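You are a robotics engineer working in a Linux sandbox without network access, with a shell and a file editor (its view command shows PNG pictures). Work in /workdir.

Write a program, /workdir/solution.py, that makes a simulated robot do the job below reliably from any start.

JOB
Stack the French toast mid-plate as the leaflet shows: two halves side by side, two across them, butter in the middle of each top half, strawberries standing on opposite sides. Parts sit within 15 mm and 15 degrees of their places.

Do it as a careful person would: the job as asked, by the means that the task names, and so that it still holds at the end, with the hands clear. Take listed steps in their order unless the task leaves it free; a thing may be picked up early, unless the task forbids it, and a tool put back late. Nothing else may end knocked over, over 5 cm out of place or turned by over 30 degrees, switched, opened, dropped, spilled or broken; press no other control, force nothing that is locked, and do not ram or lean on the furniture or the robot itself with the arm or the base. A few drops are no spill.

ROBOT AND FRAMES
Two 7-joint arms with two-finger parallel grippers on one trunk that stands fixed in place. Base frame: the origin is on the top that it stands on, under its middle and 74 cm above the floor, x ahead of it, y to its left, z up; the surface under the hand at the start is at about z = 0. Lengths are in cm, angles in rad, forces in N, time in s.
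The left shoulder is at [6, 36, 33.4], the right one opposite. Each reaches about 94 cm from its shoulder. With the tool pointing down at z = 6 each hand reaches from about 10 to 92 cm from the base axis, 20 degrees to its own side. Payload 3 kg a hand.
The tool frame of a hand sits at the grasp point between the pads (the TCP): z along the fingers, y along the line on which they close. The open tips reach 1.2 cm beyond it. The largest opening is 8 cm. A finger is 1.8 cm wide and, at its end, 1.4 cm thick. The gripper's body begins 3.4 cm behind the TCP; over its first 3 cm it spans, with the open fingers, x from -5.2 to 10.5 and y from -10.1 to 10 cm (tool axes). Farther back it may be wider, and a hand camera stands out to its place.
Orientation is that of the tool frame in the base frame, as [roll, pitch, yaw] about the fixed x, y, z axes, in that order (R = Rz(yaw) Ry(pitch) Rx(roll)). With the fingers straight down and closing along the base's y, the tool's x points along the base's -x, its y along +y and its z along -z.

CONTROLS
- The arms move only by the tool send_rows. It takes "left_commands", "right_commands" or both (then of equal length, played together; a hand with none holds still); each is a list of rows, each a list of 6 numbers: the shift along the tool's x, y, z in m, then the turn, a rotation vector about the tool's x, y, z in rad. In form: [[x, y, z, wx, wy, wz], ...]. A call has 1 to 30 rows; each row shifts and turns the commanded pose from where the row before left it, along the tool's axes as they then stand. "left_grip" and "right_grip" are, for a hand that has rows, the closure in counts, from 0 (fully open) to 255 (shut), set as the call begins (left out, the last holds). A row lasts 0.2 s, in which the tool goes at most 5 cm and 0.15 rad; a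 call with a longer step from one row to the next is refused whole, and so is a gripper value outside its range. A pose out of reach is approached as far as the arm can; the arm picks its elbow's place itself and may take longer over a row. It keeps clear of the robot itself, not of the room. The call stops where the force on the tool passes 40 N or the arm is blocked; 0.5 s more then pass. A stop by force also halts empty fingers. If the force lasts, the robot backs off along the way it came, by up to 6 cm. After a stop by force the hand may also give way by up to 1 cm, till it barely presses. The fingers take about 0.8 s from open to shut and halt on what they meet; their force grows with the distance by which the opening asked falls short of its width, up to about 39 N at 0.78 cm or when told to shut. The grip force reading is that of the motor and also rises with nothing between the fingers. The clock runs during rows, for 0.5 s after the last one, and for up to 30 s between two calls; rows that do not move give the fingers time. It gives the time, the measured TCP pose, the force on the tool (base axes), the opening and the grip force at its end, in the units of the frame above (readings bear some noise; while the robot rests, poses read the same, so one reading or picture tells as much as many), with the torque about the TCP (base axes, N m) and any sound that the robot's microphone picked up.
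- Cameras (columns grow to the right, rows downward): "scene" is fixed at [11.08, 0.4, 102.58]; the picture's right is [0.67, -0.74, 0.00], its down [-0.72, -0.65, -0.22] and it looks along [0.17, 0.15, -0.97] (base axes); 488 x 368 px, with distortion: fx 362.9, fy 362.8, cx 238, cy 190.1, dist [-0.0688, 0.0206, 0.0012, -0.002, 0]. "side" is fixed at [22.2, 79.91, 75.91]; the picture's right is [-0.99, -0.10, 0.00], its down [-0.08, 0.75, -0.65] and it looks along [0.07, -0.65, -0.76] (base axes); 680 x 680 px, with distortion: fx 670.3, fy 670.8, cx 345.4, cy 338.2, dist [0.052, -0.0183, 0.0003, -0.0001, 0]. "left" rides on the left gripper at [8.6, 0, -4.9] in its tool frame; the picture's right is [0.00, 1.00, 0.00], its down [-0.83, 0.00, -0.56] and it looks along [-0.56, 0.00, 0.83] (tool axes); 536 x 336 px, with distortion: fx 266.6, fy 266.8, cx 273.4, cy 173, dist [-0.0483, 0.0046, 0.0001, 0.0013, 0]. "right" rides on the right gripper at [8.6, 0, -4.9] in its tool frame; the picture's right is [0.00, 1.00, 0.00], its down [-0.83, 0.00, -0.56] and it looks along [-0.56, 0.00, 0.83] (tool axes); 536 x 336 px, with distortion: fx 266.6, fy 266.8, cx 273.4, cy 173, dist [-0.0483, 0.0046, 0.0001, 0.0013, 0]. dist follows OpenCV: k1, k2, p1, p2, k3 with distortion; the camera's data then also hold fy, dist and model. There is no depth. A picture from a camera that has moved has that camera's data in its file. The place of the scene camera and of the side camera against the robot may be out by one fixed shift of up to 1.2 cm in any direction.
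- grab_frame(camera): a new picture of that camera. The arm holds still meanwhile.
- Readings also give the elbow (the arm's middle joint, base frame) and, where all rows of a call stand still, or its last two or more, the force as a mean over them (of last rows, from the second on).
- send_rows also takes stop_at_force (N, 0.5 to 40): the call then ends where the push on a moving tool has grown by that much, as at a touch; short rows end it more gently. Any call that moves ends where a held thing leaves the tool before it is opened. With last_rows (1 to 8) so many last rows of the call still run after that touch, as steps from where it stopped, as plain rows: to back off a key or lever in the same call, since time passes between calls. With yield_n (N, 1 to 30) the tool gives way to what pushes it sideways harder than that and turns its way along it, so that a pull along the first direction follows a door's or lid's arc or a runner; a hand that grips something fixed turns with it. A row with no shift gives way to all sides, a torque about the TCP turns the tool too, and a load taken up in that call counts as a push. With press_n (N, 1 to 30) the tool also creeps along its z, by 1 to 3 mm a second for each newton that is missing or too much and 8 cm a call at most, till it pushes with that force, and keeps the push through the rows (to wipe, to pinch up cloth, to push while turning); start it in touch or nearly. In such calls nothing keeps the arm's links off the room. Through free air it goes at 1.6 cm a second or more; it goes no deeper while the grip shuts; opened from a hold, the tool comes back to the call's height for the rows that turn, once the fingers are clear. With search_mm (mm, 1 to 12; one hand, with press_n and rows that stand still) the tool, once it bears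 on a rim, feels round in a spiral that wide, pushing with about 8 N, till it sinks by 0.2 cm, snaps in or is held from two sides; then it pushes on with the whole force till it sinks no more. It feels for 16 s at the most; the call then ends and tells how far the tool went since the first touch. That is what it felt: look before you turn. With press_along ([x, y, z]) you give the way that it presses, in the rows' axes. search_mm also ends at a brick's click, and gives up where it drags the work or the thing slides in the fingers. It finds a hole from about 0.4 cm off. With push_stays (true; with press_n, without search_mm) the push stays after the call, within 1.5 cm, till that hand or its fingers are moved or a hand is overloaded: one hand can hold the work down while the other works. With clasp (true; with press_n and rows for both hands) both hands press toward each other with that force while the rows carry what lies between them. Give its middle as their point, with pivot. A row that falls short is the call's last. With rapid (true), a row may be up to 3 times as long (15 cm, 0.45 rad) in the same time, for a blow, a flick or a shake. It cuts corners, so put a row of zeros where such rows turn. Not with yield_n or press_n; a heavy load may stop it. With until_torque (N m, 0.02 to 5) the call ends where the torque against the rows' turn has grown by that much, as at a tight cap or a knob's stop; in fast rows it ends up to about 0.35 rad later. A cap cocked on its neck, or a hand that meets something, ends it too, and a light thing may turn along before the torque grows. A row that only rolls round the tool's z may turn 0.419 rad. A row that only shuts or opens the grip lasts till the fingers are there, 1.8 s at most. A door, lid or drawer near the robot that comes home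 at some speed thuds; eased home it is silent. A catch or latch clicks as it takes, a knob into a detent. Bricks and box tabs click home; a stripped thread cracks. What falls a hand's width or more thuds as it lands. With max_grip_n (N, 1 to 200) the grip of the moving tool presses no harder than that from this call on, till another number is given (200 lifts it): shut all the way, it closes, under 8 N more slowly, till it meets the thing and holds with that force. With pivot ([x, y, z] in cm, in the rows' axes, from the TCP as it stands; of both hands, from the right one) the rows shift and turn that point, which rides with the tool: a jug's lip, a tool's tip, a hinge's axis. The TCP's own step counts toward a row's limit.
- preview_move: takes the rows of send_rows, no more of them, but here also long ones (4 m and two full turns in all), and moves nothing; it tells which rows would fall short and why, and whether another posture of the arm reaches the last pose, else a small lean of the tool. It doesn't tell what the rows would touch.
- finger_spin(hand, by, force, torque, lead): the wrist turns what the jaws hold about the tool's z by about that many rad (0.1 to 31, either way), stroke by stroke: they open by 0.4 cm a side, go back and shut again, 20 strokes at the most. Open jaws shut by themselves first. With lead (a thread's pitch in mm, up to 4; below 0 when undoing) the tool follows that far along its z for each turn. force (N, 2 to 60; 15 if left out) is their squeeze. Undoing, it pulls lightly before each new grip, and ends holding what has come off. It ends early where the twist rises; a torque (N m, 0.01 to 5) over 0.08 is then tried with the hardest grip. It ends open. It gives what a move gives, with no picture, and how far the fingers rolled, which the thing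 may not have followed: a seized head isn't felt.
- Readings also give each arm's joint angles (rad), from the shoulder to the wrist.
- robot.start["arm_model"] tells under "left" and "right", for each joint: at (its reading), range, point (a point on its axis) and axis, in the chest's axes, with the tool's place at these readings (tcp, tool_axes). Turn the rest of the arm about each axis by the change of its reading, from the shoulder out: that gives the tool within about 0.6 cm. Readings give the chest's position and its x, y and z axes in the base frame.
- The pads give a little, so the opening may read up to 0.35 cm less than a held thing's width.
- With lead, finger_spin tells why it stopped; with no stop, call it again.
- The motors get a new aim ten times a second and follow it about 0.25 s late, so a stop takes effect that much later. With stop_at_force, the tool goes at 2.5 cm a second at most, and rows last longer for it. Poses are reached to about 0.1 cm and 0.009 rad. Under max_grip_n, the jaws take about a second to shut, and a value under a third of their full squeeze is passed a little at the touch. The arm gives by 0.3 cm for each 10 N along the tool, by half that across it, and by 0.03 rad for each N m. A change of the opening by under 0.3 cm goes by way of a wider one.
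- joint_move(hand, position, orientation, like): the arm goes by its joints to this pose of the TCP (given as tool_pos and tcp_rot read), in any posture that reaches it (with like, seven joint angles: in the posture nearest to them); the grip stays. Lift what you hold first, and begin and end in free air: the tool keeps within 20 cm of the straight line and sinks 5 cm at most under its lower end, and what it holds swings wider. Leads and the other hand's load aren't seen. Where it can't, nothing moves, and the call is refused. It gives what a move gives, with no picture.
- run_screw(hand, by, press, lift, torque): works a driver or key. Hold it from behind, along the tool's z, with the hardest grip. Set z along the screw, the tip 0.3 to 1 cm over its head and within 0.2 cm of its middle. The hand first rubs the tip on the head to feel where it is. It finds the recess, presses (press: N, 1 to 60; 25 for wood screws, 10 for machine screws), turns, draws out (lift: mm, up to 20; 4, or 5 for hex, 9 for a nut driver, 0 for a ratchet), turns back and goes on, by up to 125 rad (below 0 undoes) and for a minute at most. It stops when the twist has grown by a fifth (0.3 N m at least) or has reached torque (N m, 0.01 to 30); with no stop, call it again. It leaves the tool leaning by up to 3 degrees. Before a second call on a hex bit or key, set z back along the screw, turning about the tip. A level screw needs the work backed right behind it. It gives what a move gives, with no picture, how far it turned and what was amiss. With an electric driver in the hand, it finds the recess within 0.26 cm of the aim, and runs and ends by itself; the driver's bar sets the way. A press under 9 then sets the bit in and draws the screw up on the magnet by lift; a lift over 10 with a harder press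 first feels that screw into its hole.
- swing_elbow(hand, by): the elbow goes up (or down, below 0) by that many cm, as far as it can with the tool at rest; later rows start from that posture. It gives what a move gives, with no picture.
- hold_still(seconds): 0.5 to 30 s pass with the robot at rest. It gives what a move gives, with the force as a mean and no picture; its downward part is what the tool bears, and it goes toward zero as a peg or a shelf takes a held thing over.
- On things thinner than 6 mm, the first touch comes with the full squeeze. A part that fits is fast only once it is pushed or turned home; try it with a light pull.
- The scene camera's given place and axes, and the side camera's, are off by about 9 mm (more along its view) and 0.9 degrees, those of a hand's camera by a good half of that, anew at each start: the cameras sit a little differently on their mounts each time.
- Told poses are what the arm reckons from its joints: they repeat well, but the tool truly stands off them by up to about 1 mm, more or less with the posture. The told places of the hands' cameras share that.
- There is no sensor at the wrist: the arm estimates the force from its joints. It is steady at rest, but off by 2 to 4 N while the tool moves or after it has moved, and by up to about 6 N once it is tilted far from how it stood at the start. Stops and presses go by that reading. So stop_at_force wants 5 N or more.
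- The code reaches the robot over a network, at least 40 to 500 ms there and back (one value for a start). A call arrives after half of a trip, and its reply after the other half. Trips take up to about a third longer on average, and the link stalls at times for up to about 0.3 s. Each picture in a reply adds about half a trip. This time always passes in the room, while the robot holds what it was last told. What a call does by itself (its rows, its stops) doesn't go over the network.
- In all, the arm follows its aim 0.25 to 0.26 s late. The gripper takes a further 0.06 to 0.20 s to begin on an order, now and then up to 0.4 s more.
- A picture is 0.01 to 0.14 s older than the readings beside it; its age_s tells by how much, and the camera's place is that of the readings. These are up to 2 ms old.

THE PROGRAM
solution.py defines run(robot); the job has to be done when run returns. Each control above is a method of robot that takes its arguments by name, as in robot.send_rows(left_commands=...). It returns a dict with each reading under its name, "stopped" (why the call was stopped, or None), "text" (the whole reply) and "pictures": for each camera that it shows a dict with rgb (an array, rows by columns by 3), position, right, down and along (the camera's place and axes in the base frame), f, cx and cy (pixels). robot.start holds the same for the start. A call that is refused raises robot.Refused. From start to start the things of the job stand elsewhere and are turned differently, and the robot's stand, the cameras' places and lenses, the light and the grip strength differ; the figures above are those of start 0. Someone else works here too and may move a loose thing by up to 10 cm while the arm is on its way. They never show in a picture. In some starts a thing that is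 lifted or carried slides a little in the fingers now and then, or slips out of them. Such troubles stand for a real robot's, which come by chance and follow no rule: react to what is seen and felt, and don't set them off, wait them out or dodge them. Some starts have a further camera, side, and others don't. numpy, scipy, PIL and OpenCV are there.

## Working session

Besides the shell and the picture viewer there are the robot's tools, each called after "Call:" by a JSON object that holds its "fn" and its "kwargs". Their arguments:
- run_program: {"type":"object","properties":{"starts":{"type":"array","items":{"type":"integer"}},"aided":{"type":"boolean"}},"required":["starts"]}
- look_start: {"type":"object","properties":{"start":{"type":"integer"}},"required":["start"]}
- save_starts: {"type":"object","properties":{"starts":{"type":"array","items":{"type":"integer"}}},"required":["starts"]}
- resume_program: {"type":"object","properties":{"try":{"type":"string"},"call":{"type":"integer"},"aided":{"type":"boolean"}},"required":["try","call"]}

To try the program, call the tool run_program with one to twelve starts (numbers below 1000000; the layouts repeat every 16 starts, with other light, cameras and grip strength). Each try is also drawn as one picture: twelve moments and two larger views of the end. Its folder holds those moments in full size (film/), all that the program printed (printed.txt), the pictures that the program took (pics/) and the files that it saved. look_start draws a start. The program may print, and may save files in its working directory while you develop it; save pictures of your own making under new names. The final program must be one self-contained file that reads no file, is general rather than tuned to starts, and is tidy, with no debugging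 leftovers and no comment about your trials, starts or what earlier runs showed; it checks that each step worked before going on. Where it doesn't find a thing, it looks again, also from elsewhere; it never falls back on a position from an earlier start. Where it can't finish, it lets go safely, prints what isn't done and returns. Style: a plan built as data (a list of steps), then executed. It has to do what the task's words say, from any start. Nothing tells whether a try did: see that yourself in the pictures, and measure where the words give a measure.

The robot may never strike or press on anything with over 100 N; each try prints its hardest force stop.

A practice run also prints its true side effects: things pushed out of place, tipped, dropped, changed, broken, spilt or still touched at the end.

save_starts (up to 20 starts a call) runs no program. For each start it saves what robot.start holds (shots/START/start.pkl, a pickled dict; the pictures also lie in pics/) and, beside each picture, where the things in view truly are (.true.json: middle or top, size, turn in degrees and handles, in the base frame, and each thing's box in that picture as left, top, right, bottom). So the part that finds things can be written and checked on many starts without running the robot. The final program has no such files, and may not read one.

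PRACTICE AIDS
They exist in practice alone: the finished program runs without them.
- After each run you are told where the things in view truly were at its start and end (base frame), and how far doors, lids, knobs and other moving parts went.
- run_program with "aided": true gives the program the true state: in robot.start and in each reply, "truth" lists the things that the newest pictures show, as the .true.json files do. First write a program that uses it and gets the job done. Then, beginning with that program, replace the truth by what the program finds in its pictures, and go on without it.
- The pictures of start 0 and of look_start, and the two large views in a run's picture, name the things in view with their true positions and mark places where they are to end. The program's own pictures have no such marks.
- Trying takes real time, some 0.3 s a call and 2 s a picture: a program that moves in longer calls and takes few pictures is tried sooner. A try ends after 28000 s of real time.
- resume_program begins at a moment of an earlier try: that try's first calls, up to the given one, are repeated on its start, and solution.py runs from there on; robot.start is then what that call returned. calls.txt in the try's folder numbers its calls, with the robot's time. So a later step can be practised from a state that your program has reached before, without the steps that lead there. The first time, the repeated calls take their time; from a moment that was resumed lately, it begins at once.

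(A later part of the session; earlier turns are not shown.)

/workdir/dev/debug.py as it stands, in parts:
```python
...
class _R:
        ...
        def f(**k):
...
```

```bash
cd /workdir; grep "preview" runs/019_start9/log.txt | cut -c1-200 | awk 'NR%3==1'; awk '/STEP lay butter on the left top half 6/{f=1} /STEP stand a strawberry on the right 0/{f=0} f' runs/019_start9/log.txt | grep -v "view \|# surprise" | tail -n +11 | cut -c1-200 | head -60; sed -n '/^50[3-6]/p' runs/019_start9/calls.txt | cut -c1-400
```

```text
   # 300 preview left hand would fall short: row 3, 4 (row 3: the arm would meet the robot's body; short by 2.0 cm and 0.0 rad; another posture of the arm reaches the last pose)
   # 318 preview left hand would fall short: row 3 (row 3: the arm would meet the robot's body; short by 2.3 cm and 0.0 rad; another posture of the arm reaches the last pose)
   # 343 preview left hand would fall short: row 3 (row 3: the arm would meet the robot's body; short by 2.3 cm and 0.0 rad; another posture of the arm reaches the last pose)
   # 361 preview left hand would fall short: row 3, 4 (row 3: the arm would meet the robot's body; short by 2.2 cm and 0.0 rad; another posture of the arm reaches the last pose)
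   # 387 preview left hand would fall short: row 3, 4 (row 3: the arm would meet the robot's body; short by 1.8 cm and 0.0 rad; another posture of the arm reaches the last pose)
   # 414 preview left hand would fall short: row 2, 3 (row 2: the arm would meet the robot's body; short by 1.2 cm and 0.0 rad; another posture of the arm reaches the last pose)
   # 432 preview left hand would fall short: row 3 (row 3: the arm would meet the robot's body; short by 2.6 cm and 0.0 rad; another posture of the arm reaches the last pose)
   # 525 preview right hand would fall short: row 3 (row 3: the arm would meet the robot's body; short by 1.9 cm and 0.0 rad; no clear posture reaches the last pose from here; it does with the tool tu
   # 496 t800 send_ l 30  [32.25 61.89 34.47] y45 l-0 F [ 0.5  0.  -1. ] gap 7.97 sq 0.1 
   # 497 t802 joint r 0  [ 21.7  -29.88  17.96] y-2 l50 F [ 0.2  0.8 -2.8] gap 7.97 sq 0.0 
   # 498 t804 send_ r 3  [ 19.92 -30.61  10.25] y-2 l50 F [ 0.2  1.8 -2.2] gap 7.97 sq 0.1 
   # 500 t805 send_ r 1 {'right_grip': 0} [ 19.92 -30.61  10.24] y-2 l50 F [-0.1  1.2 -2.1] gap 7.97 sq 0.0 
   # 503 t807 send_ r 3  [ 17.9  -30.62   5.25] y-2 l50 F [ 0.5  2.  -2.9] gap 7.97 sq 0.1 
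   # 505 t810 send_ r 9 {'stop_at_force': 7} [ 17.86 -30.6    4.51] y-2 l50 F [ 0.4  1.7 -2.4] gap 7.97 sq 0.0 
  TROUBLE the right hand fell short
   # 506 t812 send_ r 6 {'stop_at_force': 7} [ 17.86 -30.6    4.51] y-2 l50 F [ 0.3  2.  -2.5] gap 7.97 sq 0.0 
  TROUBLE the right hand fell short
  TROUBLE the fingers met something on the way down
PRINT Could not lay butter on the left top half: the fingers met something on the way down
   # 507 t813 send_ r 4  [ 17.82 -30.59   6.99] y-2 l50 F [-0.3  0.3 -2.7] gap 7.97 sq 0.1 
   # 508 t815 send_ r 4  [ 21.48 -28.96  12.  ] y-2 l50 F [-0.6  1.2 -3.5] gap 7.97 sq 0.1 
STEP lay butter on the left top half 7 cpu 162 wall 663
   # 509 t818 send_ r 2  [ 21.57 -29.    17.98] y-2 l50 F [-1.2  0.2 -2.8] gap 7.97 sq 0.1 
   # 510 t819 joint r 0  [ 27.77 -40.    18.01] y-0 l34 F [-0.9  1.1 -2.2] gap 7.97 sq 0.2 
   # 511 t823 send_ r 3  [ 20.93 -38.72  10.46] y0 l34 F [ 0.2  0.7 -2.1] gap 7.97 sq 0.0 
   # 513 t825 send_ r 3  [ 27.75 -39.97  17.96] y0 l34 F [-0.2 -0.2 -3.6] gap 7.97 sq 0.0 
   # 514 t828 joint r 0  [ 31.98 -62.01  34.  ] y-45 l0 F [-0.4 -0.1 -1. ] gap 7.97 sq 0.1 
   # 515 t829 send_ r 1  [ 31.98 -62.    33.96] y-45 l0 F [ 0.  -0.1 -1.4] gap 7.97 sq 0.1 
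   # 517 t838 send_ l 30  [ 25.47 -32.83  15.88] y60 l34 F [ 0.4  1.  -3.4] gap 7.97 sq 0.0 
  obs 54 fit board [ 27.16 -27.39   0.6 ] yaw 168 tilt 0 d 0.30  ERR [ 0.06 -0.09 -0.  ] dyaw -1 ttilt 0 moved 0.01
  obs 55 fit butter [ 16.51 -32.76   1.3 ] yaw 89 tilt 90 d 0.21  ERR [-0.09 -0.06  0.  ] dyaw 1 ttilt 90 moved 0.01
   # 520 t850 send_ l 30  [32.24 61.99 33.87] y45 l0 F [ 1.5 -1.5 -1.5] gap 7.97 sq 0.0 
   # 521 t852 joint r 0  [ 21.73 -29.85  18.01] y-1 l50 F [ 0.4  1.7 -2.3] gap 7.97 sq 0.0 
   # 522 t854 send_ r 3  [ 19.88 -30.63  10.2 ] y-1 l50 F [-0.5  0.8 -1.8] gap 7.97 sq 0.1 
   # 524 t855 send_ r 1 {'right_grip': 0} [ 19.86 -30.62  10.22] y-1 l50 F [-0.5  0.6 -2. ] gap 7.97 sq 0.0 
  TROUBLE the right hand cannot get there in any way
   # 527 t864 send_ r 17  [ 31.74 -61.98  33.99] y-45 l0 F [ 0.7 -0.3 -1.3] gap 7.97 sq 0.1 
   # 528 t866 joint l 0  [34.93 28.29 24.97] y0 l0 F [ 1.4  1.1 -1.7] gap 7.97 sq 0.0 
   # 529 t870 joint l 0  [ 22.93 -37.48  24.96] y178 l-34 F [ 1.6 -1.9 -2.7] gap 7.97 sq 0.1 
   # 530 t872 send_ l 5  [ 18.99 -37.55  10.6 ] y179 l-34 F [ 0.9  0.1 -1.5] gap 7.97 sq 0.0 
   # 532 t874 send_ l 1 {'left_grip': 0} [ 18.98 -37.5   10.52] y179 l-34 F [ 2.5 -0.7 -1.5] gap 7.97 sq 0.1 
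   # 535 t876 send_ l 5  [ 17.78 -30.59   5.5 ] y179 l-34 F [ 0.8  2.1 -2.6] gap 7.97 sq 0.0 
   # 537 t881 send_ l 9 {'stop_at_force': 7} [ 17.69 -30.54   3.28] y179 l-34 F [-1.  -0.8 -1.8] gap 7.97 sq 0.0 
   # 538 t882 send_ l 2 {'stop_at_force': 7} [ 17.74 -30.6    2.9 ] y179 l-34 F [ 0.3  3.4 -1.3] gap 7.97 sq 0.0 
  CARRY left butter [ 16.51 -32.76   1.3 ] y179 l-34 gap 8.0/2.60 -> [38.  20.   1.3] y90 l39 tcp [ 17.74 -30.58   2.99] [38.   21.27  3.31]
   # 539 t887 send_ l 1 {'left_grip': 255} [ 17.75 -30.59   2.9 ] y179 l-34 F [ 1.3  1.9 -1.2] gap 2.47 sq 4.4 
   # 540 t894 send_ l 30  [ 42.62 -15.34  11.04] y-61 l-5 F [ 2.1  1.3 -2.2] gap 2.47 sq 4.3 
   # 541 t900 send_ l 29  [38.01 21.32  5.77] y90 l39 F [-0.2 -0.1 -3. ] gap 2.47 sq 4.1 
   # 542 t904 send_ l 14 {'stop_at_force': 6} [38.04 21.29  3.35] y90 l39 F [ 1.  -1.6 -2.9] gap 2.47 sq 4.5 
   # 543 t906 send_ l 1 {'left_grip': 157} [38.04 21.29  3.35] y90 l39 F [ 1.  -1.7 -2.4] gap 3.07 sq 0.0 
   # 544 t907 send_ l 4  [37.99 21.27  5.81] y90 l39 F [ 2.1  1.2 -5.6] gap 3.07 sq 0.0 
   # 545 t909 send_ l 4  [41.68 19.6  10.81] y90 l39 F [ 0.9  0.1 -2.8] gap 3.07 sq 0.0 
   # 546 t911 send_ l 3  [41.63 19.61 18.06] y90 l39 F [ 0.6  0.9 -2.4] gap 3.07 sq 0.1 
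   # 547 t915 joint l 0  [40.19 23.83 17.97] y60 l34 F [ 0.8  0.7 -4. ] gap 3.07 sq 0.2 
   # 548 t916 send_ l 2  [40.2  23.74 11.41] y60 l34 F [ 0.1 -2.  -3.4] gap 3.07 sq 0.1 
   # 549 t917 send_ l 1 {'left_grip': 0} [40.19 23.76 11.42] y60 l34 F [-1.2 -1.2 -3.7] gap 7.99 sq 0.1 
   # 552 t922 send_ l 16  [40.66 25.48 11.41] y-40 l0 F [-0.7 -2.4 -0.9] gap 7.99 sq 0.0 
  obs 57 fit butter [37.89 19.93  1.3 ] yaw 11 tilt 0 d 0.13  ERR [-0.11 -0.07 -0.  ] dyaw 1 ttilt 180 moved 0.13
STEP lay butter on the left top half 8 cpu 175 wall 737
   # 555 t928 send_ l 15  [32.08 62.12 33.86] y45 l-0 F [-0.3  1.1 -2.2] gap 7.99 sq 0.0 
   # 557 t935 send_ r 27  [38.35 19.93  9.87] y100 l0 F [ 0.4 -0.7 -0.3] gap 7.97 sq 0.1 
   # 559 t939 send_ r 1 {'right_grip': 118} [38.43 19.92  9.93] y100 l0 F [-0.1 -1.1 -1.3] gap 4.27 sq 0.0 
   # 562 t941 send_ r 3  [38.01 19.99  4.89] y101 l-0 F [ 0.5  0.2 -1.7] gap 4.27 sq 0.0 
   # 564 t944 send_ r 9 {'stop_at_force': 7} [37.84 19.92  2.38] y101 l-0 F [-0.3  0.4 -2.5] gap 4.27 sq 0.1 
  CARRY right butter [37.89 19.93  1.3 ] y101 l0 gap 4.3/2.60 -> [32.19  3.03  5.7 ] y90 l0 tcp [37.89 19.93  2.35] [32.19  3.03  6.83]
   # 565 t947 send_ r 1 {'right_grip': 255} [37.86 19.98  2.39] y101 l0 F [-0.3 -1.  -1.5] gap 2.47 sq 4.7 
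   # 566 t951 send_ r 16  [32.28  3.06  9.4 ] y90 l0 F [-0.1  0.7 -1.3] gap 2.47 sq 3.7 
   # 567 t954 send_ r 15 {'stop_at_force': 6} [32.06  3.11  6.89] y90 l0 F [ 0.2  0.2 -1.1] gap 2.47 sq 3.9 
503 806.8 s send_rows
504 807.0 s grab_frame
505 809.8 s send_rows
506 811.8 s send_rows
```

```bash
cd /workdir; awk '/STEP lay butter on the right top half 0/{f=1} /STEP stand a strawberry on the right 0/{f=0} f' runs/019_start12/log.txt | grep -v "# surprise" | cut -c1-200 | head -75; grep "board" runs/019_start12/log.txt | cut -c1-150
```

```text
STEP lay butter on the right top half 0 cpu 47 wall 296
   # 257 t394 send_ l 30  [36.36 58.76 32.99] y42 l-0 F [ 0.2 -2.2 -0.6] gap 7.97 sq 0.1 
   # 258 t395 send_ l 3  [31.84 62.04 34.12] y45 l-0 F [ 0.7 -0.4 -1.3] gap 7.97 sq 0.1 
   # 260 t398 send_ r 10  [ 20.65 -53.8   10.94] y-40 l34 F [ 0.9 -2.3 -1. ] gap 8.0 sq 0.1 
   view 58 right call 261
   # 263 t400 send_ r 4  [ 16.77 -58.41   9.95] y-40 l34 F [ 1.9 -0.5 -0.9] gap 8.0 sq 0.0 
   view 59 right call 264
  obs 34 fit board [ 26.21 -43.1    0.6 ] yaw -0 tilt 0 d 0.24  ERR [ 0.01 -0.1   0.  ] dyaw -0 ttilt 0 moved 0.08
  obs 35 fit butter [ 17.44 -50.99   0.8 ] yaw 47 tilt 0 d 0.10  ERR [ 0.04 -0.09 -0.  ] dyaw 1 ttilt 0 moved 0.16
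   # 266 t413 send_ r 15  [ 21.73 -57.95   9.29] y-133 l45 F [-1.1 -1.4  0.4] gap 8.0 sq 0.1 
   view 60 right call 267
   # 268 t416 send_ r 1 {'right_grip': 76} [ 21.74 -57.94   9.27] y-133 l45 F [-1.4 -1.2  0.8] gap 5.5 sq 0.0 
   # 271 t418 send_ r 5  [ 17.7  -52.17   4.23] y-133 l45 F [-1.8 -2.8 -0.5] gap 5.6 sq 0.0 
   view 61 right call 272
   # 273 t421 send_ r 9 {'stop_at_force': 7} [ 17.63 -52.17   1.7 ] y-133 l45 F [-0.8 -1.7  0.7] gap 5.6 sq 0.0 
  CARRY right butter [ 17.44 -50.99   0.8 ] y-133 l45 gap 5.6/2.60 -> [ 31.77 -19.09   5.7 ] y90 l45 tcp [ 17.65 -52.24   1.73] [ 31.77 -18.33   6.71]
   # 274 t424 send_ r 1 {'right_grip': 255} [ 17.63 -52.19   1.79] y-133 l45 F [-0.8 -0.8  1.6] gap 2.46 sq 5.6 
   # 275 t431 send_ r 30  [ 31.97 -34.93  11.05] y10 l40 F [ 0.6 -2.3 -1.5] gap 2.46 sq 6.1 
   # 276 t434 send_ r 15  [ 31.77 -18.4    9.3 ] y90 l45 F [ 1.  -0.1  1.9] gap 2.46 sq 5.9 
   # 277 t438 send_ r 15 {'stop_at_force': 6} [ 31.76 -18.43   6.74] y90 l45 F [-0.8 -1.4  0.3] gap 2.46 sq 5.7 
   # 278 t439 send_ r 1 {'right_grip': 157} [ 31.76 -18.43   6.74] y90 l45 F [-1.3 -1.   0.2] gap 3.04 sq 0.0 
   # 279 t440 send_ r 4  [ 31.77 -18.39   9.23] y90 l45 F [ 1.5 -2.   0.6] gap 3.04 sq 0.1 
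   # 280 t442 send_ r 3  [ 31.75 -18.38  14.23] y90 l45 F [ 1.3 -2.8  2.4] gap 3.04 sq 0.0 
   # 282 t444 send_ r 7  [ 34.05 -15.33  15.84] y60 l34 F [ 1.3 -0.7  0.2] gap 3.04 sq 0.0 
   # 283 t445 send_ r 1 {'right_grip': 0} [ 34.05 -15.34  15.84] y60 l34 F [ 1.2 -0.8  0. ] gap 8.0 sq 0.1 
   view 62 right call 284
   # 286 t448 send_ r 9  [ 37.86 -19.58  15.76] y100 l0 F [ 0.8 -2.6  0.8] gap 8.0 sq 0.0 
   view 63 right call 287
  obs 37 fit butter [ 31.83 -18.89   5.7 ] yaw -0 tilt 0 d 0.16  ERR [0.03 0.01 0.  ] dyaw -0 ttilt 0 moved 0.21
STEP lay butter on the left top half 0 cpu 71 wall 371
   # 288 t452 send_ r 1  [ 37.85 -19.5   18.03] y100 l-0 F [ 1.2 -0.9  0.6] gap 8.0 sq 0.0 
   # 289 t455 joint r 0  [ 24.98 -22.76  18.  ] y80 l34 F [ 1.7 -0.9  2.4] gap 8.0 sq 0.1 
   # 290 t456 send_ r 1  [ 23.38 -23.98  15.9 ] y80 l34 F [ 0.5 -2.6  1.6] gap 8.0 sq 0.1 
   view 64 right call 291
   # 293 t459 send_ r 11  [ 16.43 -18.09  15.97] y20 l34 F [ 0.4 -1.6  1.5] gap 8.0 sq 0.0 
   view 65 right call 294
  obs 39 fit butter [ 14.88 -26.83   0.8 ] yaw 2 tilt 0 d 0.13  ERR [ 0.08 -0.03 -0.  ] dyaw -0 ttilt 0 moved 0.55
   # 296 t465 send_ r 12  [ 19.42 -20.53   9.37] y92 l50 F [ 1.6 -2.3  1.8] gap 8.0 sq 0.0 
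   view 66 right call 297
   # 298 t469 send_ r 1 {'right_grip': 140} [ 19.43 -20.52   9.35] y92 l50 F [ 1.8 -2.2  1.6] gap 3.62 sq 0.1 
   # 299 preview right hand would fall short: row 3 (row 3: the arm would meet the robot's body; short by 0.4 cm and 0.0 rad; another posture of the arm reaches the last pose)
   # 301 t477 send_ r 26  [ 31.92 -62.    34.03] y-45 l-0 F [ 1.4 -0.5  1.2] gap 3.62 sq 0.0 
   # 303 t484 send_ l 30  [ 39.81 -15.09  16.57] y-70 l-24 F [-0.9  0.8  0. ] gap 7.97 sq 0.1 
   # 304 t487 send_ l 9  [ 18.87 -25.68   9.31] y-88 l-30 F [ 0.2 -0.5 -1.4] gap 7.97 sq 0.0 
   view 67 left call 305
   # 306 t491 send_ l 1 {'left_grip': 140} [ 18.79 -25.72   9.29] y-88 l-30 F [-0.2  0.  -1.1] gap 3.78 sq 0.0 
   # 308 preview left hand would fall short: row 2 (row 2: the arm would meet the robot's body; short by 0.4 cm and 0.0 rad; another posture of the arm reaches the last pose)
   # 310 t496 send_ l 4  [ 14.3  -21.74   9.27] y-88 l-30 F [-2.2 -0.3 -1.3] gap 3.68 sq 0.1 
   # 311 t497 send_ l 1 {'left_grip': 0} [ 14.31 -21.75   9.26] y-88 l-30 F [-1.7 -0.5 -1.8] gap 8.0 sq 0.0 
   view 68 left call 312
   # 313 t501 send_ l 1 {'left_grip': 140} [ 14.32 -21.75   9.23] y-88 l-30 F [-1.7 -0.3 -2.4] gap 3.52 sq 0.1 
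  SURPRISE confirm 0.83 [68] seen 48 unseen 0 bad 40 shift [-0.04 -0.08 -0.1 ] butter [ 14.88 -26.83   0.8 ] yaw 2 tilt 0 d 0.13  ERR [ 0.08 -0.03 -0.  ] dyaw -0 ttilt 0
  TROUBLE the butter does not seem to be where it was
PRINT Could not lay butter on the left top half: the butter does not seem to be where it was
STEP lay butter on the left top half 1 cpu 82 wall 416
   # 316 t504 send_ l 3  [ 18.29 -21.73  17.99] y-88 l-30 F [-2.  -0.9 -1.8] gap 3.62 sq 0.1 
   # 317 t508 joint l 0  [ 26.2  -26.05  17.94] y60 l34 F [ 1.  -1.1  0. ] gap 3.62 sq 0.1 
   # 318 t509 send_ l 3  [ 22.25 -26.01  10.11] y60 l34 F [1.5 0.3 0. ] gap 3.62 sq 0.0 
   # 319 t510 send_ l 1 {'left_grip': 0} [ 22.2  -25.9   10.01] y60 l34 F [ 1.4 -0.8 -1.5] gap 7.97 sq 0.1 
   view 69 left call 320
   # 322 t513 send_ l 8  [ 15.23 -20.3   10.61] y20 l23 F [ 1.5 -1.6 -0.3] gap 7.97 sq 0.1 
   view 70 left call 323
  obs 41 fit butter [ 14.78 -26.88   0.8 ] yaw 92 tilt 0 d 0.10  ERR [-0.02 -0.08  0.  ] dyaw 0 ttilt 0 moved 0.12
   # 325 t518 send_ l 5  [ 19.84 -24.67   9.21] y2 l32 F [ 1.6 -1.4  0. ] gap 7.97 sq 0.2 
   view 71 left call 326
   # 327 t519 send_ l 1 {'left_grip': 0} [ 19.83 -24.66   9.2 ] y2 l32 F [ 1.5 -2.2 -0.5] gap 7.97 sq 0.0 
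   # 330 t521 send_ l 4  [ 15.91 -24.69   4.24] y2 l32 F [ 1.2 -1.   0.3] gap 7.97 sq 0.0 
   view 72 left call 331
   # 332 t523 send_ l 9 {'stop_at_force': 7} [ 15.82 -24.58   1.75] y2 l32 F [ 2.  -2.7 -1.5] gap 7.97 sq 0.0 
  CARRY left butter [ 14.78 -26.88   0.8 ] y2 l32 gap 8.0/2.60 -> [ 31.77 -13.69   5.7 ] y90 l32 tcp [ 15.86 -24.64   1.74] [ 31.77 -12.53   6.72]
   # 333 t528 send_ l 1 {'left_grip': 255} [ 15.87 -24.58   1.76] y3 l32 F [ 2.  -1.5  1.4] gap 2.43 sq 5.8 
   # 334 t533 send_ l 22  [ 31.64 -12.48   9.28] y90 l32 F [ 0.7 -0.4 -0.1] gap 2.43 sq 6.2 
   # 335 t537 send_ l 15 {'stop_at_force': 6} [ 31.84 -12.48   6.66] y90 l32 F [-0.2 -1.1 -0.4] gap 2.43 sq 5.4 
   # 336 t538 send_ l 1 {'left_grip': 158} [ 31.84 -12.47   6.66] y90 l32 F [ 0.  -1.1 -0.4] gap 3.04 sq 0.1 
   # 337 t539 send_ l 4  [ 31.83 -12.42   9.16] y90 l32 F [-0.2 -0.4  0.4] gap 3.04 sq 0.1 
  obs 1 NEW board [ 26.15 -43.06   0.6 ] yaw -0 tilt 0 d 0.12  ERR [-0.05 -0.06  0.  ] dyaw -0 ttilt 0 
  obs 34 fit board [ 26.21 -43.1    0.6 ] yaw -0 tilt 0 d 0.24  ERR [ 0.01 -0.1   0.  ] dyaw -0 ttilt 0 moved 0.08
  obs 44 fit board [ 26.22 -43.09   0.6 ] yaw 0 tilt 0 d 0.26  ERR [-0.28  0.01  0.  ] dyaw -2 ttilt 0 moved 0.01
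  obs 48 fit board [ 26.37 -43.12   0.6 ] yaw 2 tilt 0 d 0.26  ERR [-0.13 -0.02  0.  ] dyaw -0 ttilt 0 moved 0.16
END board [ 26.37 -43.12   0.6 ] yaw 2 tilt 0 d 0.26  ERR [-0.13 -0.02  0.  ] dyaw -0 ttilt 0
```

```bash
cd /workdir; cat dev/show.py; python3 dev/show.py 019_start10 v67 v71 v68; cp t.png t1.png; python3 dev/show.py 019_start12 v68 v69; python3 -c "
import cv2,numpy as np
a,b=cv2.imread('t1.png'),cv2.imread('t.png'); w=max(a.shape[1],b.shape[1]); f=lambda i:np.pad(i,((0,0),(0,w-i.shape[1]),(0,0)))
cv2.imwrite('t.png',np.vstack([f(a),f(b)]))"
```

```text
exec(open('dev/lib.py').read())
# show.py run obs... : views of each observation with masks and fitted outlines
r=Run(sys.argv[1]); ims=[]
for k in sys.argv[2:]:
    if k[0]=='v': ims.append(draw(r.view(int(k[1:])),kinds=())); continue
    sc,V,_,_=r.obs(int(k),'after' if 'after' in r.d['obs'][int(k)] else 'things')
    ims+=[draw(w,kinds=PARTS+(PLATE,),fits=sc.things) for w in V]
mont(ims,2 if len(ims)<5 else 3,1.5 if len(ims)<5 else 1,flip=True)
```

View /workdir/t.png

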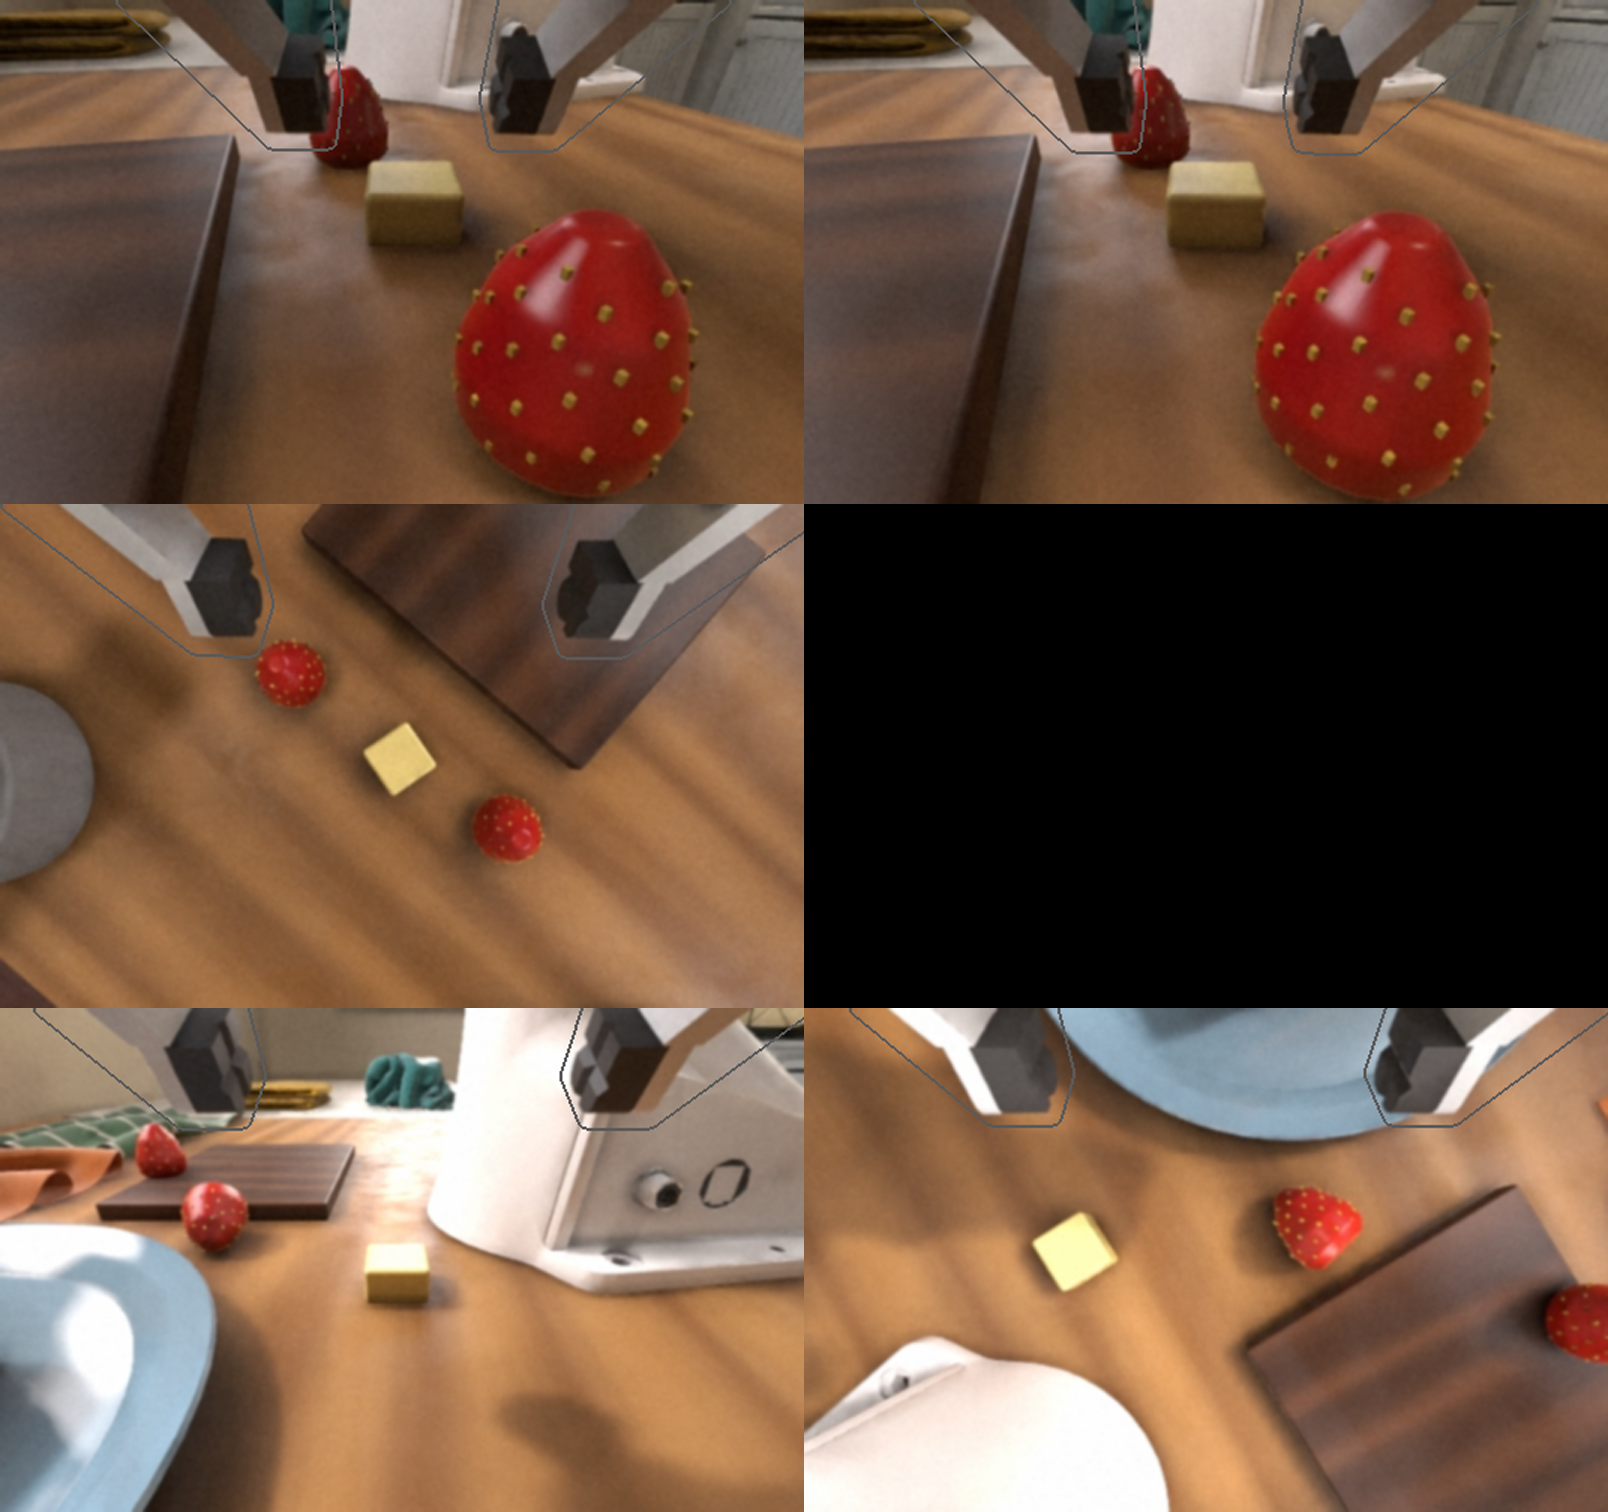

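```bash
cd /workdir && wc -l src/* && cat build.sh && cat src/p1_basics.py src/p2_arm.py
```

```text
  109 src/p1_basics.py
  142 src/p2_arm.py
  144 src/p3_things.py
  375 src/p4_vision.py
  399 src/p5_plan.py
  125 src/p6_motion.py
  384 src/p7_job.py
 1678 total
#!/bin/bash
cd /workdir
python3 - "$@" <<'P'
import glob,sys
s='\n\n\n'.join(open(f).read().strip('\n') for f in sorted(glob.glob('src/p[1-7]_*.py')))+'\n'
for extra in sys.argv[1:]: s+=open(f'dev/{extra}.py').read()
compile(s,'solution.py','exec'); open('solution.py','w').write(s); print(len(s.split('\n')),'lines')
P
"""Stack French toast on the plate as the leaflet shows.

Lengths are in cm and poses in the robot's base frame. The hand cameras find the things, a small planner chooses
hand, grasp and path for each move, and each part is looked at again once it has been set down.
"""
from collections import Counter
from collections.abc import Callable
from contextlib import suppress
from dataclasses import dataclass, field, replace
from itertools import chain, islice

import cv2
import numpy as np
from scipy import ndimage
from scipy.spatial.transform import Rotation

HANDS = ("left", "right")
X, Y, UP = np.eye(3)


# ---------------------------------------------------------------- geometry

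def unit(v):
    return v / np.maximum(np.linalg.norm(v, axis=-1, keepdims=True), 1e-9)


def dot(a, b):
    return (a * b).sum(-1)


def apply(R, v):
    return (R @ v[..., None])[..., 0]


def inverse(R):
    return np.swapaxes(R, -1, -2)


def spin(axis, angle):
    """Rotation matrices about one unit axis by any array of angles (rad)."""
    k = np.cross(np.eye(3), axis)
    angle = np.asarray(angle, float)[..., None, None]
    return np.eye(3) + np.sin(angle) * k + (1 - np.cos(angle)) * (k @ k)


def turn(axis, degrees):
    return spin(axis, np.radians(degrees))


def from_vector(v):
    return Rotation.from_rotvec(np.array(v, float)).as_matrix()


def to_vector(R):
    return Rotation.from_matrix(R).as_rotvec()


def turn_size(R):
    return np.arccos(np.clip((np.trace(R, axis1=-2, axis2=-1) - 1) / 2, -1, 1))


def between(a, b):
    """The shortest rotation that takes direction a to direction b."""
    axis = np.cross(a, b)
    return spin(unit(axis) if np.linalg.norm(axis) > 1e-8 else X, np.arctan2(np.linalg.norm(axis), a @ b))


def tool_turn(yaw, lean=0.0):
    """Fingers down, turned by yaw and leant about the closing line (above 0 lifts the camera), in degrees."""
    return turn(UP, yaw) @ np.diag([-1.0, 1.0, -1.0]) @ turn(Y, lean)


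def lattice(*axes):
    return np.stack(np.meshgrid(*axes, indexing="ij"), -1).reshape(-1, len(axes)).astype(float)


def rings(profile, count):
    """Points of a body of revolution from its (radius, height) pairs."""
    angles = np.linspace(0, 2 * np.pi, count, endpoint=False)
    return np.array([(r * np.cos(a), r * np.sin(a), z) for r, z in profile for a in angles])


def rounded_box(size, radius):
    directions = unit(lattice([0, 1], [0, 1], [0, 1])[1:])
    corner = np.array(size) / 2 - radius + radius * directions
    return (lattice([-1, 1], [-1, 1], [-1, 1])[:, None] * corner).reshape(-1, 3)


def box_distance(points, centre, R, half):
    d = np.abs((points - centre) @ R) - half
    return np.linalg.norm(np.maximum(d, 0), axis=-1) + np.minimum(d.max(-1), 0)


def column_distance(points, centre, radius, low, high):
    out = np.hypot(points[..., 0] - centre[0], points[..., 1] - centre[1]) - radius
    over = np.maximum(points[..., 2] - high, low - points[..., 2])
    return np.hypot(np.maximum(out, 0), np.maximum(over, 0)) + np.minimum(np.maximum(out, over), 0)


def dish_distance(points, centre, profile):
    """Signed distance to the upper surface of a round dish with this (radius, height) profile."""
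    rz = np.stack([np.hypot(points[..., 0] - centre[0], points[..., 1] - centre[1]), points[..., 2]], -1)
    nearest = np.inf
    for a, b in zip(profile, profile[1:]):
        share = np.clip((rz - a) @ (b - a) / ((b - a) @ (b - a)), 0, 1)
        nearest = np.minimum(nearest, np.linalg.norm(rz - a - share[..., None] * (b - a), axis=-1))
    return np.where(rz[..., 1] < np.interp(rz[..., 0], *profile.T, right=-np.inf), -nearest, nearest)


# ---------------------------------------------------------------- the robot's shape and kinematics

CAMERA_AT = np.array([8.6, 0.0, -4.9])
CAMERA_ALONG = unit(np.array([-0.56, 0.0, 0.83]))
TIP = 1.2
FINGER_HALF_WIDTH = 0.9
WIDEST = 8.0
FINGER = np.vstack([lattice([-0.9, 0, 0.9], [0, 0.7, 1.4], [TIP]), lattice([-0.9, 0, 0.9], [0, 1.45], [0.4, -0.5]),
                    lattice([-1.0, 0, 1.0], [1.9], [-1.4]), lattice([-1.2, 0, 1.2], [2.3], [-2.4])])
HAND_BODY = np.vstack([
    lattice([-1.7, 0, 1.7], np.linspace(-9.6, 9.6, 13), [-3.4]),
    lattice([-2.3, 2.3], np.linspace(-10.1, 10.1, 11), [-4.8]),
    lattice([-2.6, 2.6], np.linspace(-10.1, 10.1, 7), [-7.5, -10.0]),
    lattice([-5.2, -4.1, -3.0], [-1.7, 0, 1.7], [-4.5]), lattice([-5.2], [-1.7, 1.7], [-6.5, -8.5]),
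    *(lattice([x], [-1.3, 0, 1.3], [z]) for x, z in ((5.0, -6.3), (7.1, -5.3), (8.75, -4.2), (10.5, -6.4)))])
LINK_RADII = np.array([5.5, 6.5, 6.0, 7.0, 5.5, 5.5, 7.5, 7.0, 7.5])
# Postures with a stretched or far-swung elbow or a flipped wrist are left out.
PLAIN_JOINTS = np.array([[-2.6, -2, -1.7, 0.6, -2.0, -1, -4], [2.6, 2, 1.7, 4, 2.0, 4, 4]])
JOINT_MARGIN = np.array([0.1, 0.15, 0.15, 0.03, 0.12, 0.08, 0.12])
JOINT_COMFORT = np.array([0.5, 0.6, 0.5, 0.15, 0.5, 0.4, 0.5])
NO_WAY = 100.0


def finger_points(gap):
    """Points of both fingers in the tool frame, for any array of openings."""
    one = FINGER + np.asarray(gap, float)[..., None, None] / 2 * Y
    return np.concatenate([one, one * [1, -1, 1]], -2)


def hand_points(p, R, gap):
    fingers = finger_points(np.broadcast_to(gap, len(p)))
    local = np.concatenate([fingers, np.broadcast_to(HAND_BODY, (len(p), *HAND_BODY.shape))], 1)
    return p[:, None] + local @ inverse(R)


def angle_about(axis, u, v):
    return np.arctan2(np.cross(u, v) @ axis, dot(u, v) - (u @ axis) * (v @ axis))


def two_turns(a, b, u, v):
    """Both pairs of angles about the axes a and b that take u to v, on a new first axis; NaN where there is none."""
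    ab, av, bu = a @ b, v @ a, u @ b
    along_a, along_b = (ab * bu - av) / (ab * ab - 1), (ab * av - bu) / (ab * ab - 1)
    rest = (dot(u, u) - along_a ** 2 - along_b ** 2 - 2 * along_a * along_b * ab) / (1 - ab * ab)
    across = np.sqrt(np.where(rest >= 0, rest, np.nan))
    middle = along_a[..., None] * a + along_b[..., None] * b + np.stack([across, -across])[..., None] * np.cross(a, b)
    return angle_about(a, middle, v), angle_about(b, u, middle)


class Arm:
    """Kinematics of one arm from the robot's own model; all methods work on arrays of poses or postures."""

    def __init__(self, start, hand):
        model = start["arm_model"][hand]
        chest, axes = np.array(start["chest position"]), np.array(start["chest axes"])
        self.at = np.array(model["at"])
        self.low, self.high = np.clip(np.array(model["range"]).T, *PLAIN_JOINTS)
        self.points = chest + np.array(model["point"]) @ axes
        self.axes = unit(np.array(model["axis"]) @ axes)
        self.tcp = chest + np.array(model["tcp"]) @ axes
        self.tool = Rotation.from_matrix((np.array(model["tool_axes"]) @ axes).T).as_matrix()
        self.base = self.points[0, :2]

    def frames(self, q):
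        """Tool position and orientation, and a point and the axis of each joint."""
        R, t = np.tile(np.eye(3), (len(q), 1, 1)), np.zeros((len(q), 3))
        points, axes = [], []
        for point, axis, angle in zip(self.points, self.axes, (q - self.at).T):
            points.append(R @ point + t)
            axes.append(R @ axis)
            R = R @ spin(axis, angle)
            t = points[-1] - R @ point
        return R @ self.tcp + t, R @ self.tool, np.stack(points, 1), np.stack(axes, 1)

    def link_balls(self, q):
        """Centres of balls of LINK_RADII that cover the arm from the hand to the elbow."""
        p, R, points, axes = self.frames(q)
        back, elbow, wrist = -R[:, :, 2], points[:, 3], points[:, 4]
        return np.stack([p + 13 * back, p + 18 * back, p + 25 * back, wrist, wrist + 6 * axes[:, 5],
                         wrist - 6 * axes[:, 5], 0.7 * wrist + 0.3 * elbow, 0.4 * wrist + 0.6 * elbow, elbow], 1)

    def strain(self, q):
        """Cost of postures: it grows near the joints' ends and with a swung elbow, and leaps beyond the ends."""
        margin = np.minimum(q - self.low, self.high - q)
        cost = (np.maximum(1 - margin / JOINT_COMFORT, 0) ** 2).sum(-1) + 0.6 * q[..., 2] ** 2 + 0.08 * q[..., 4] ** 2
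        return np.nan_to_num(cost + NO_WAY * (margin < JOINT_MARGIN).any(-1), nan=np.inf)

    def postures(self, p, R):
        """The easiest posture for each tool pose and its cost, from a coarse and a fine sweep of the last joint."""
        q, _ = self.solve(p, R, np.linspace(self.low[6] + 0.15, self.high[6] - 0.15, 30))
        return self.solve(p, R, q[:, 6:] + np.linspace(-0.12, 0.12, 9))

    def solve(self, p, R, last_joint):
        """Closed-form inverse kinematics: the easiest posture among those with the given values of the last joint."""
        a, shoulder, elbow, wrist = self.axes, self.points[0], self.points[3], self.points[4]
        last = last_joint - self.at[6]
        whole = (R @ self.tool.T)[:, None]
        six = whole @ spin(a[6], -last)
        reach = p[:, None] + whole @ (self.points[6] - self.tcp) + six @ (wrist - self.points[6]) - shoulder
        fore, upper = wrist - elbow, shoulder - elbow
        cosine = (fore @ fore + upper @ upper - dot(reach, reach)) / (2 * np.linalg.norm(fore) * np.linalg.norm(upper))
        folded = angle_about(a[3], fore, upper)
        fourth = folded - np.sign(folded) * np.arccos(np.where(np.abs(cosine) <= 1, cosine, np.nan))
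        fifth, sixth = two_turns(a[4], a[5], -apply(inverse(six), reach), spin(a[3], -fourth) @ upper - fore)
        three = six @ spin(a[5], -sixth) @ spin(a[4], -fifth) @ spin(a[3], -fourth)
        first, second = two_turns(a[0], a[1], a[2], three @ a[2])
        third = angle_about(a[2], a[1], spin(a[1], -second) @ spin(a[0], -first) @ three @ a[1])
        q = self.at + np.stack(np.broadcast_arrays(first, second, third, fourth, fifth, sixth, last), -1)
        middle = (self.low + self.high) / 2
        q = (q - middle + np.pi) % (2 * np.pi) - np.pi + middle
        cost = self.strain(q) + np.maximum(12 - reach[..., 2] - shoulder[2], 0) ** 2
        q, cost = np.moveaxis(q, 2, 0).reshape(len(p), -1, 7), np.moveaxis(cost, 2, 0).reshape(len(p), -1)
        best = np.arange(len(p)), cost.argmin(1)
        return np.nan_to_num(q[best]), cost[best]

    def follow(self, q, ps, Rs):
        """Postures along a row of close tool poses, moving the joints as little as will do; None where one ends."""
        q, postures = np.array([q], float), []
        for p, R in zip(ps, Rs):
            for _ in range(2):
                at, facing, points, axes = (item[0] for item in self.frames(q))
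                error = np.concatenate([(p - at) / 30, to_vector(R @ facing.T)])
                jacobian = np.hstack([np.cross(axes, at - points) / 30, axes]).T
                q = q + jacobian.T @ np.linalg.solve(jacobian @ jacobian.T + 1e-4 * np.eye(6), error)
            if np.linalg.norm(error) > 0.03 or self.strain(q)[0] >= NO_WAY:
                return None
            postures.append(q[0])
        return np.array(postures)


def densify(poses, step=2.5, angle=0.12):
    """Poses along straight lines through the given ones, no further apart than step and angle; without the first."""
    ps, Rs = [], []
    for (p, R), (p_next, R_next) in zip(poses, poses[1:]):
        swing = to_vector(R.T @ R_next)
        count = int(np.ceil(max(np.linalg.norm(p_next - p) / step, np.linalg.norm(swing) / angle, 1e-3)))
        share = np.arange(1, count + 1)[:, None] / count
        ps.append(p + share * (p_next - p))
        Rs.append(R @ from_vector(share * swing))
    return np.concatenate(ps), np.concatenate(Rs)
```

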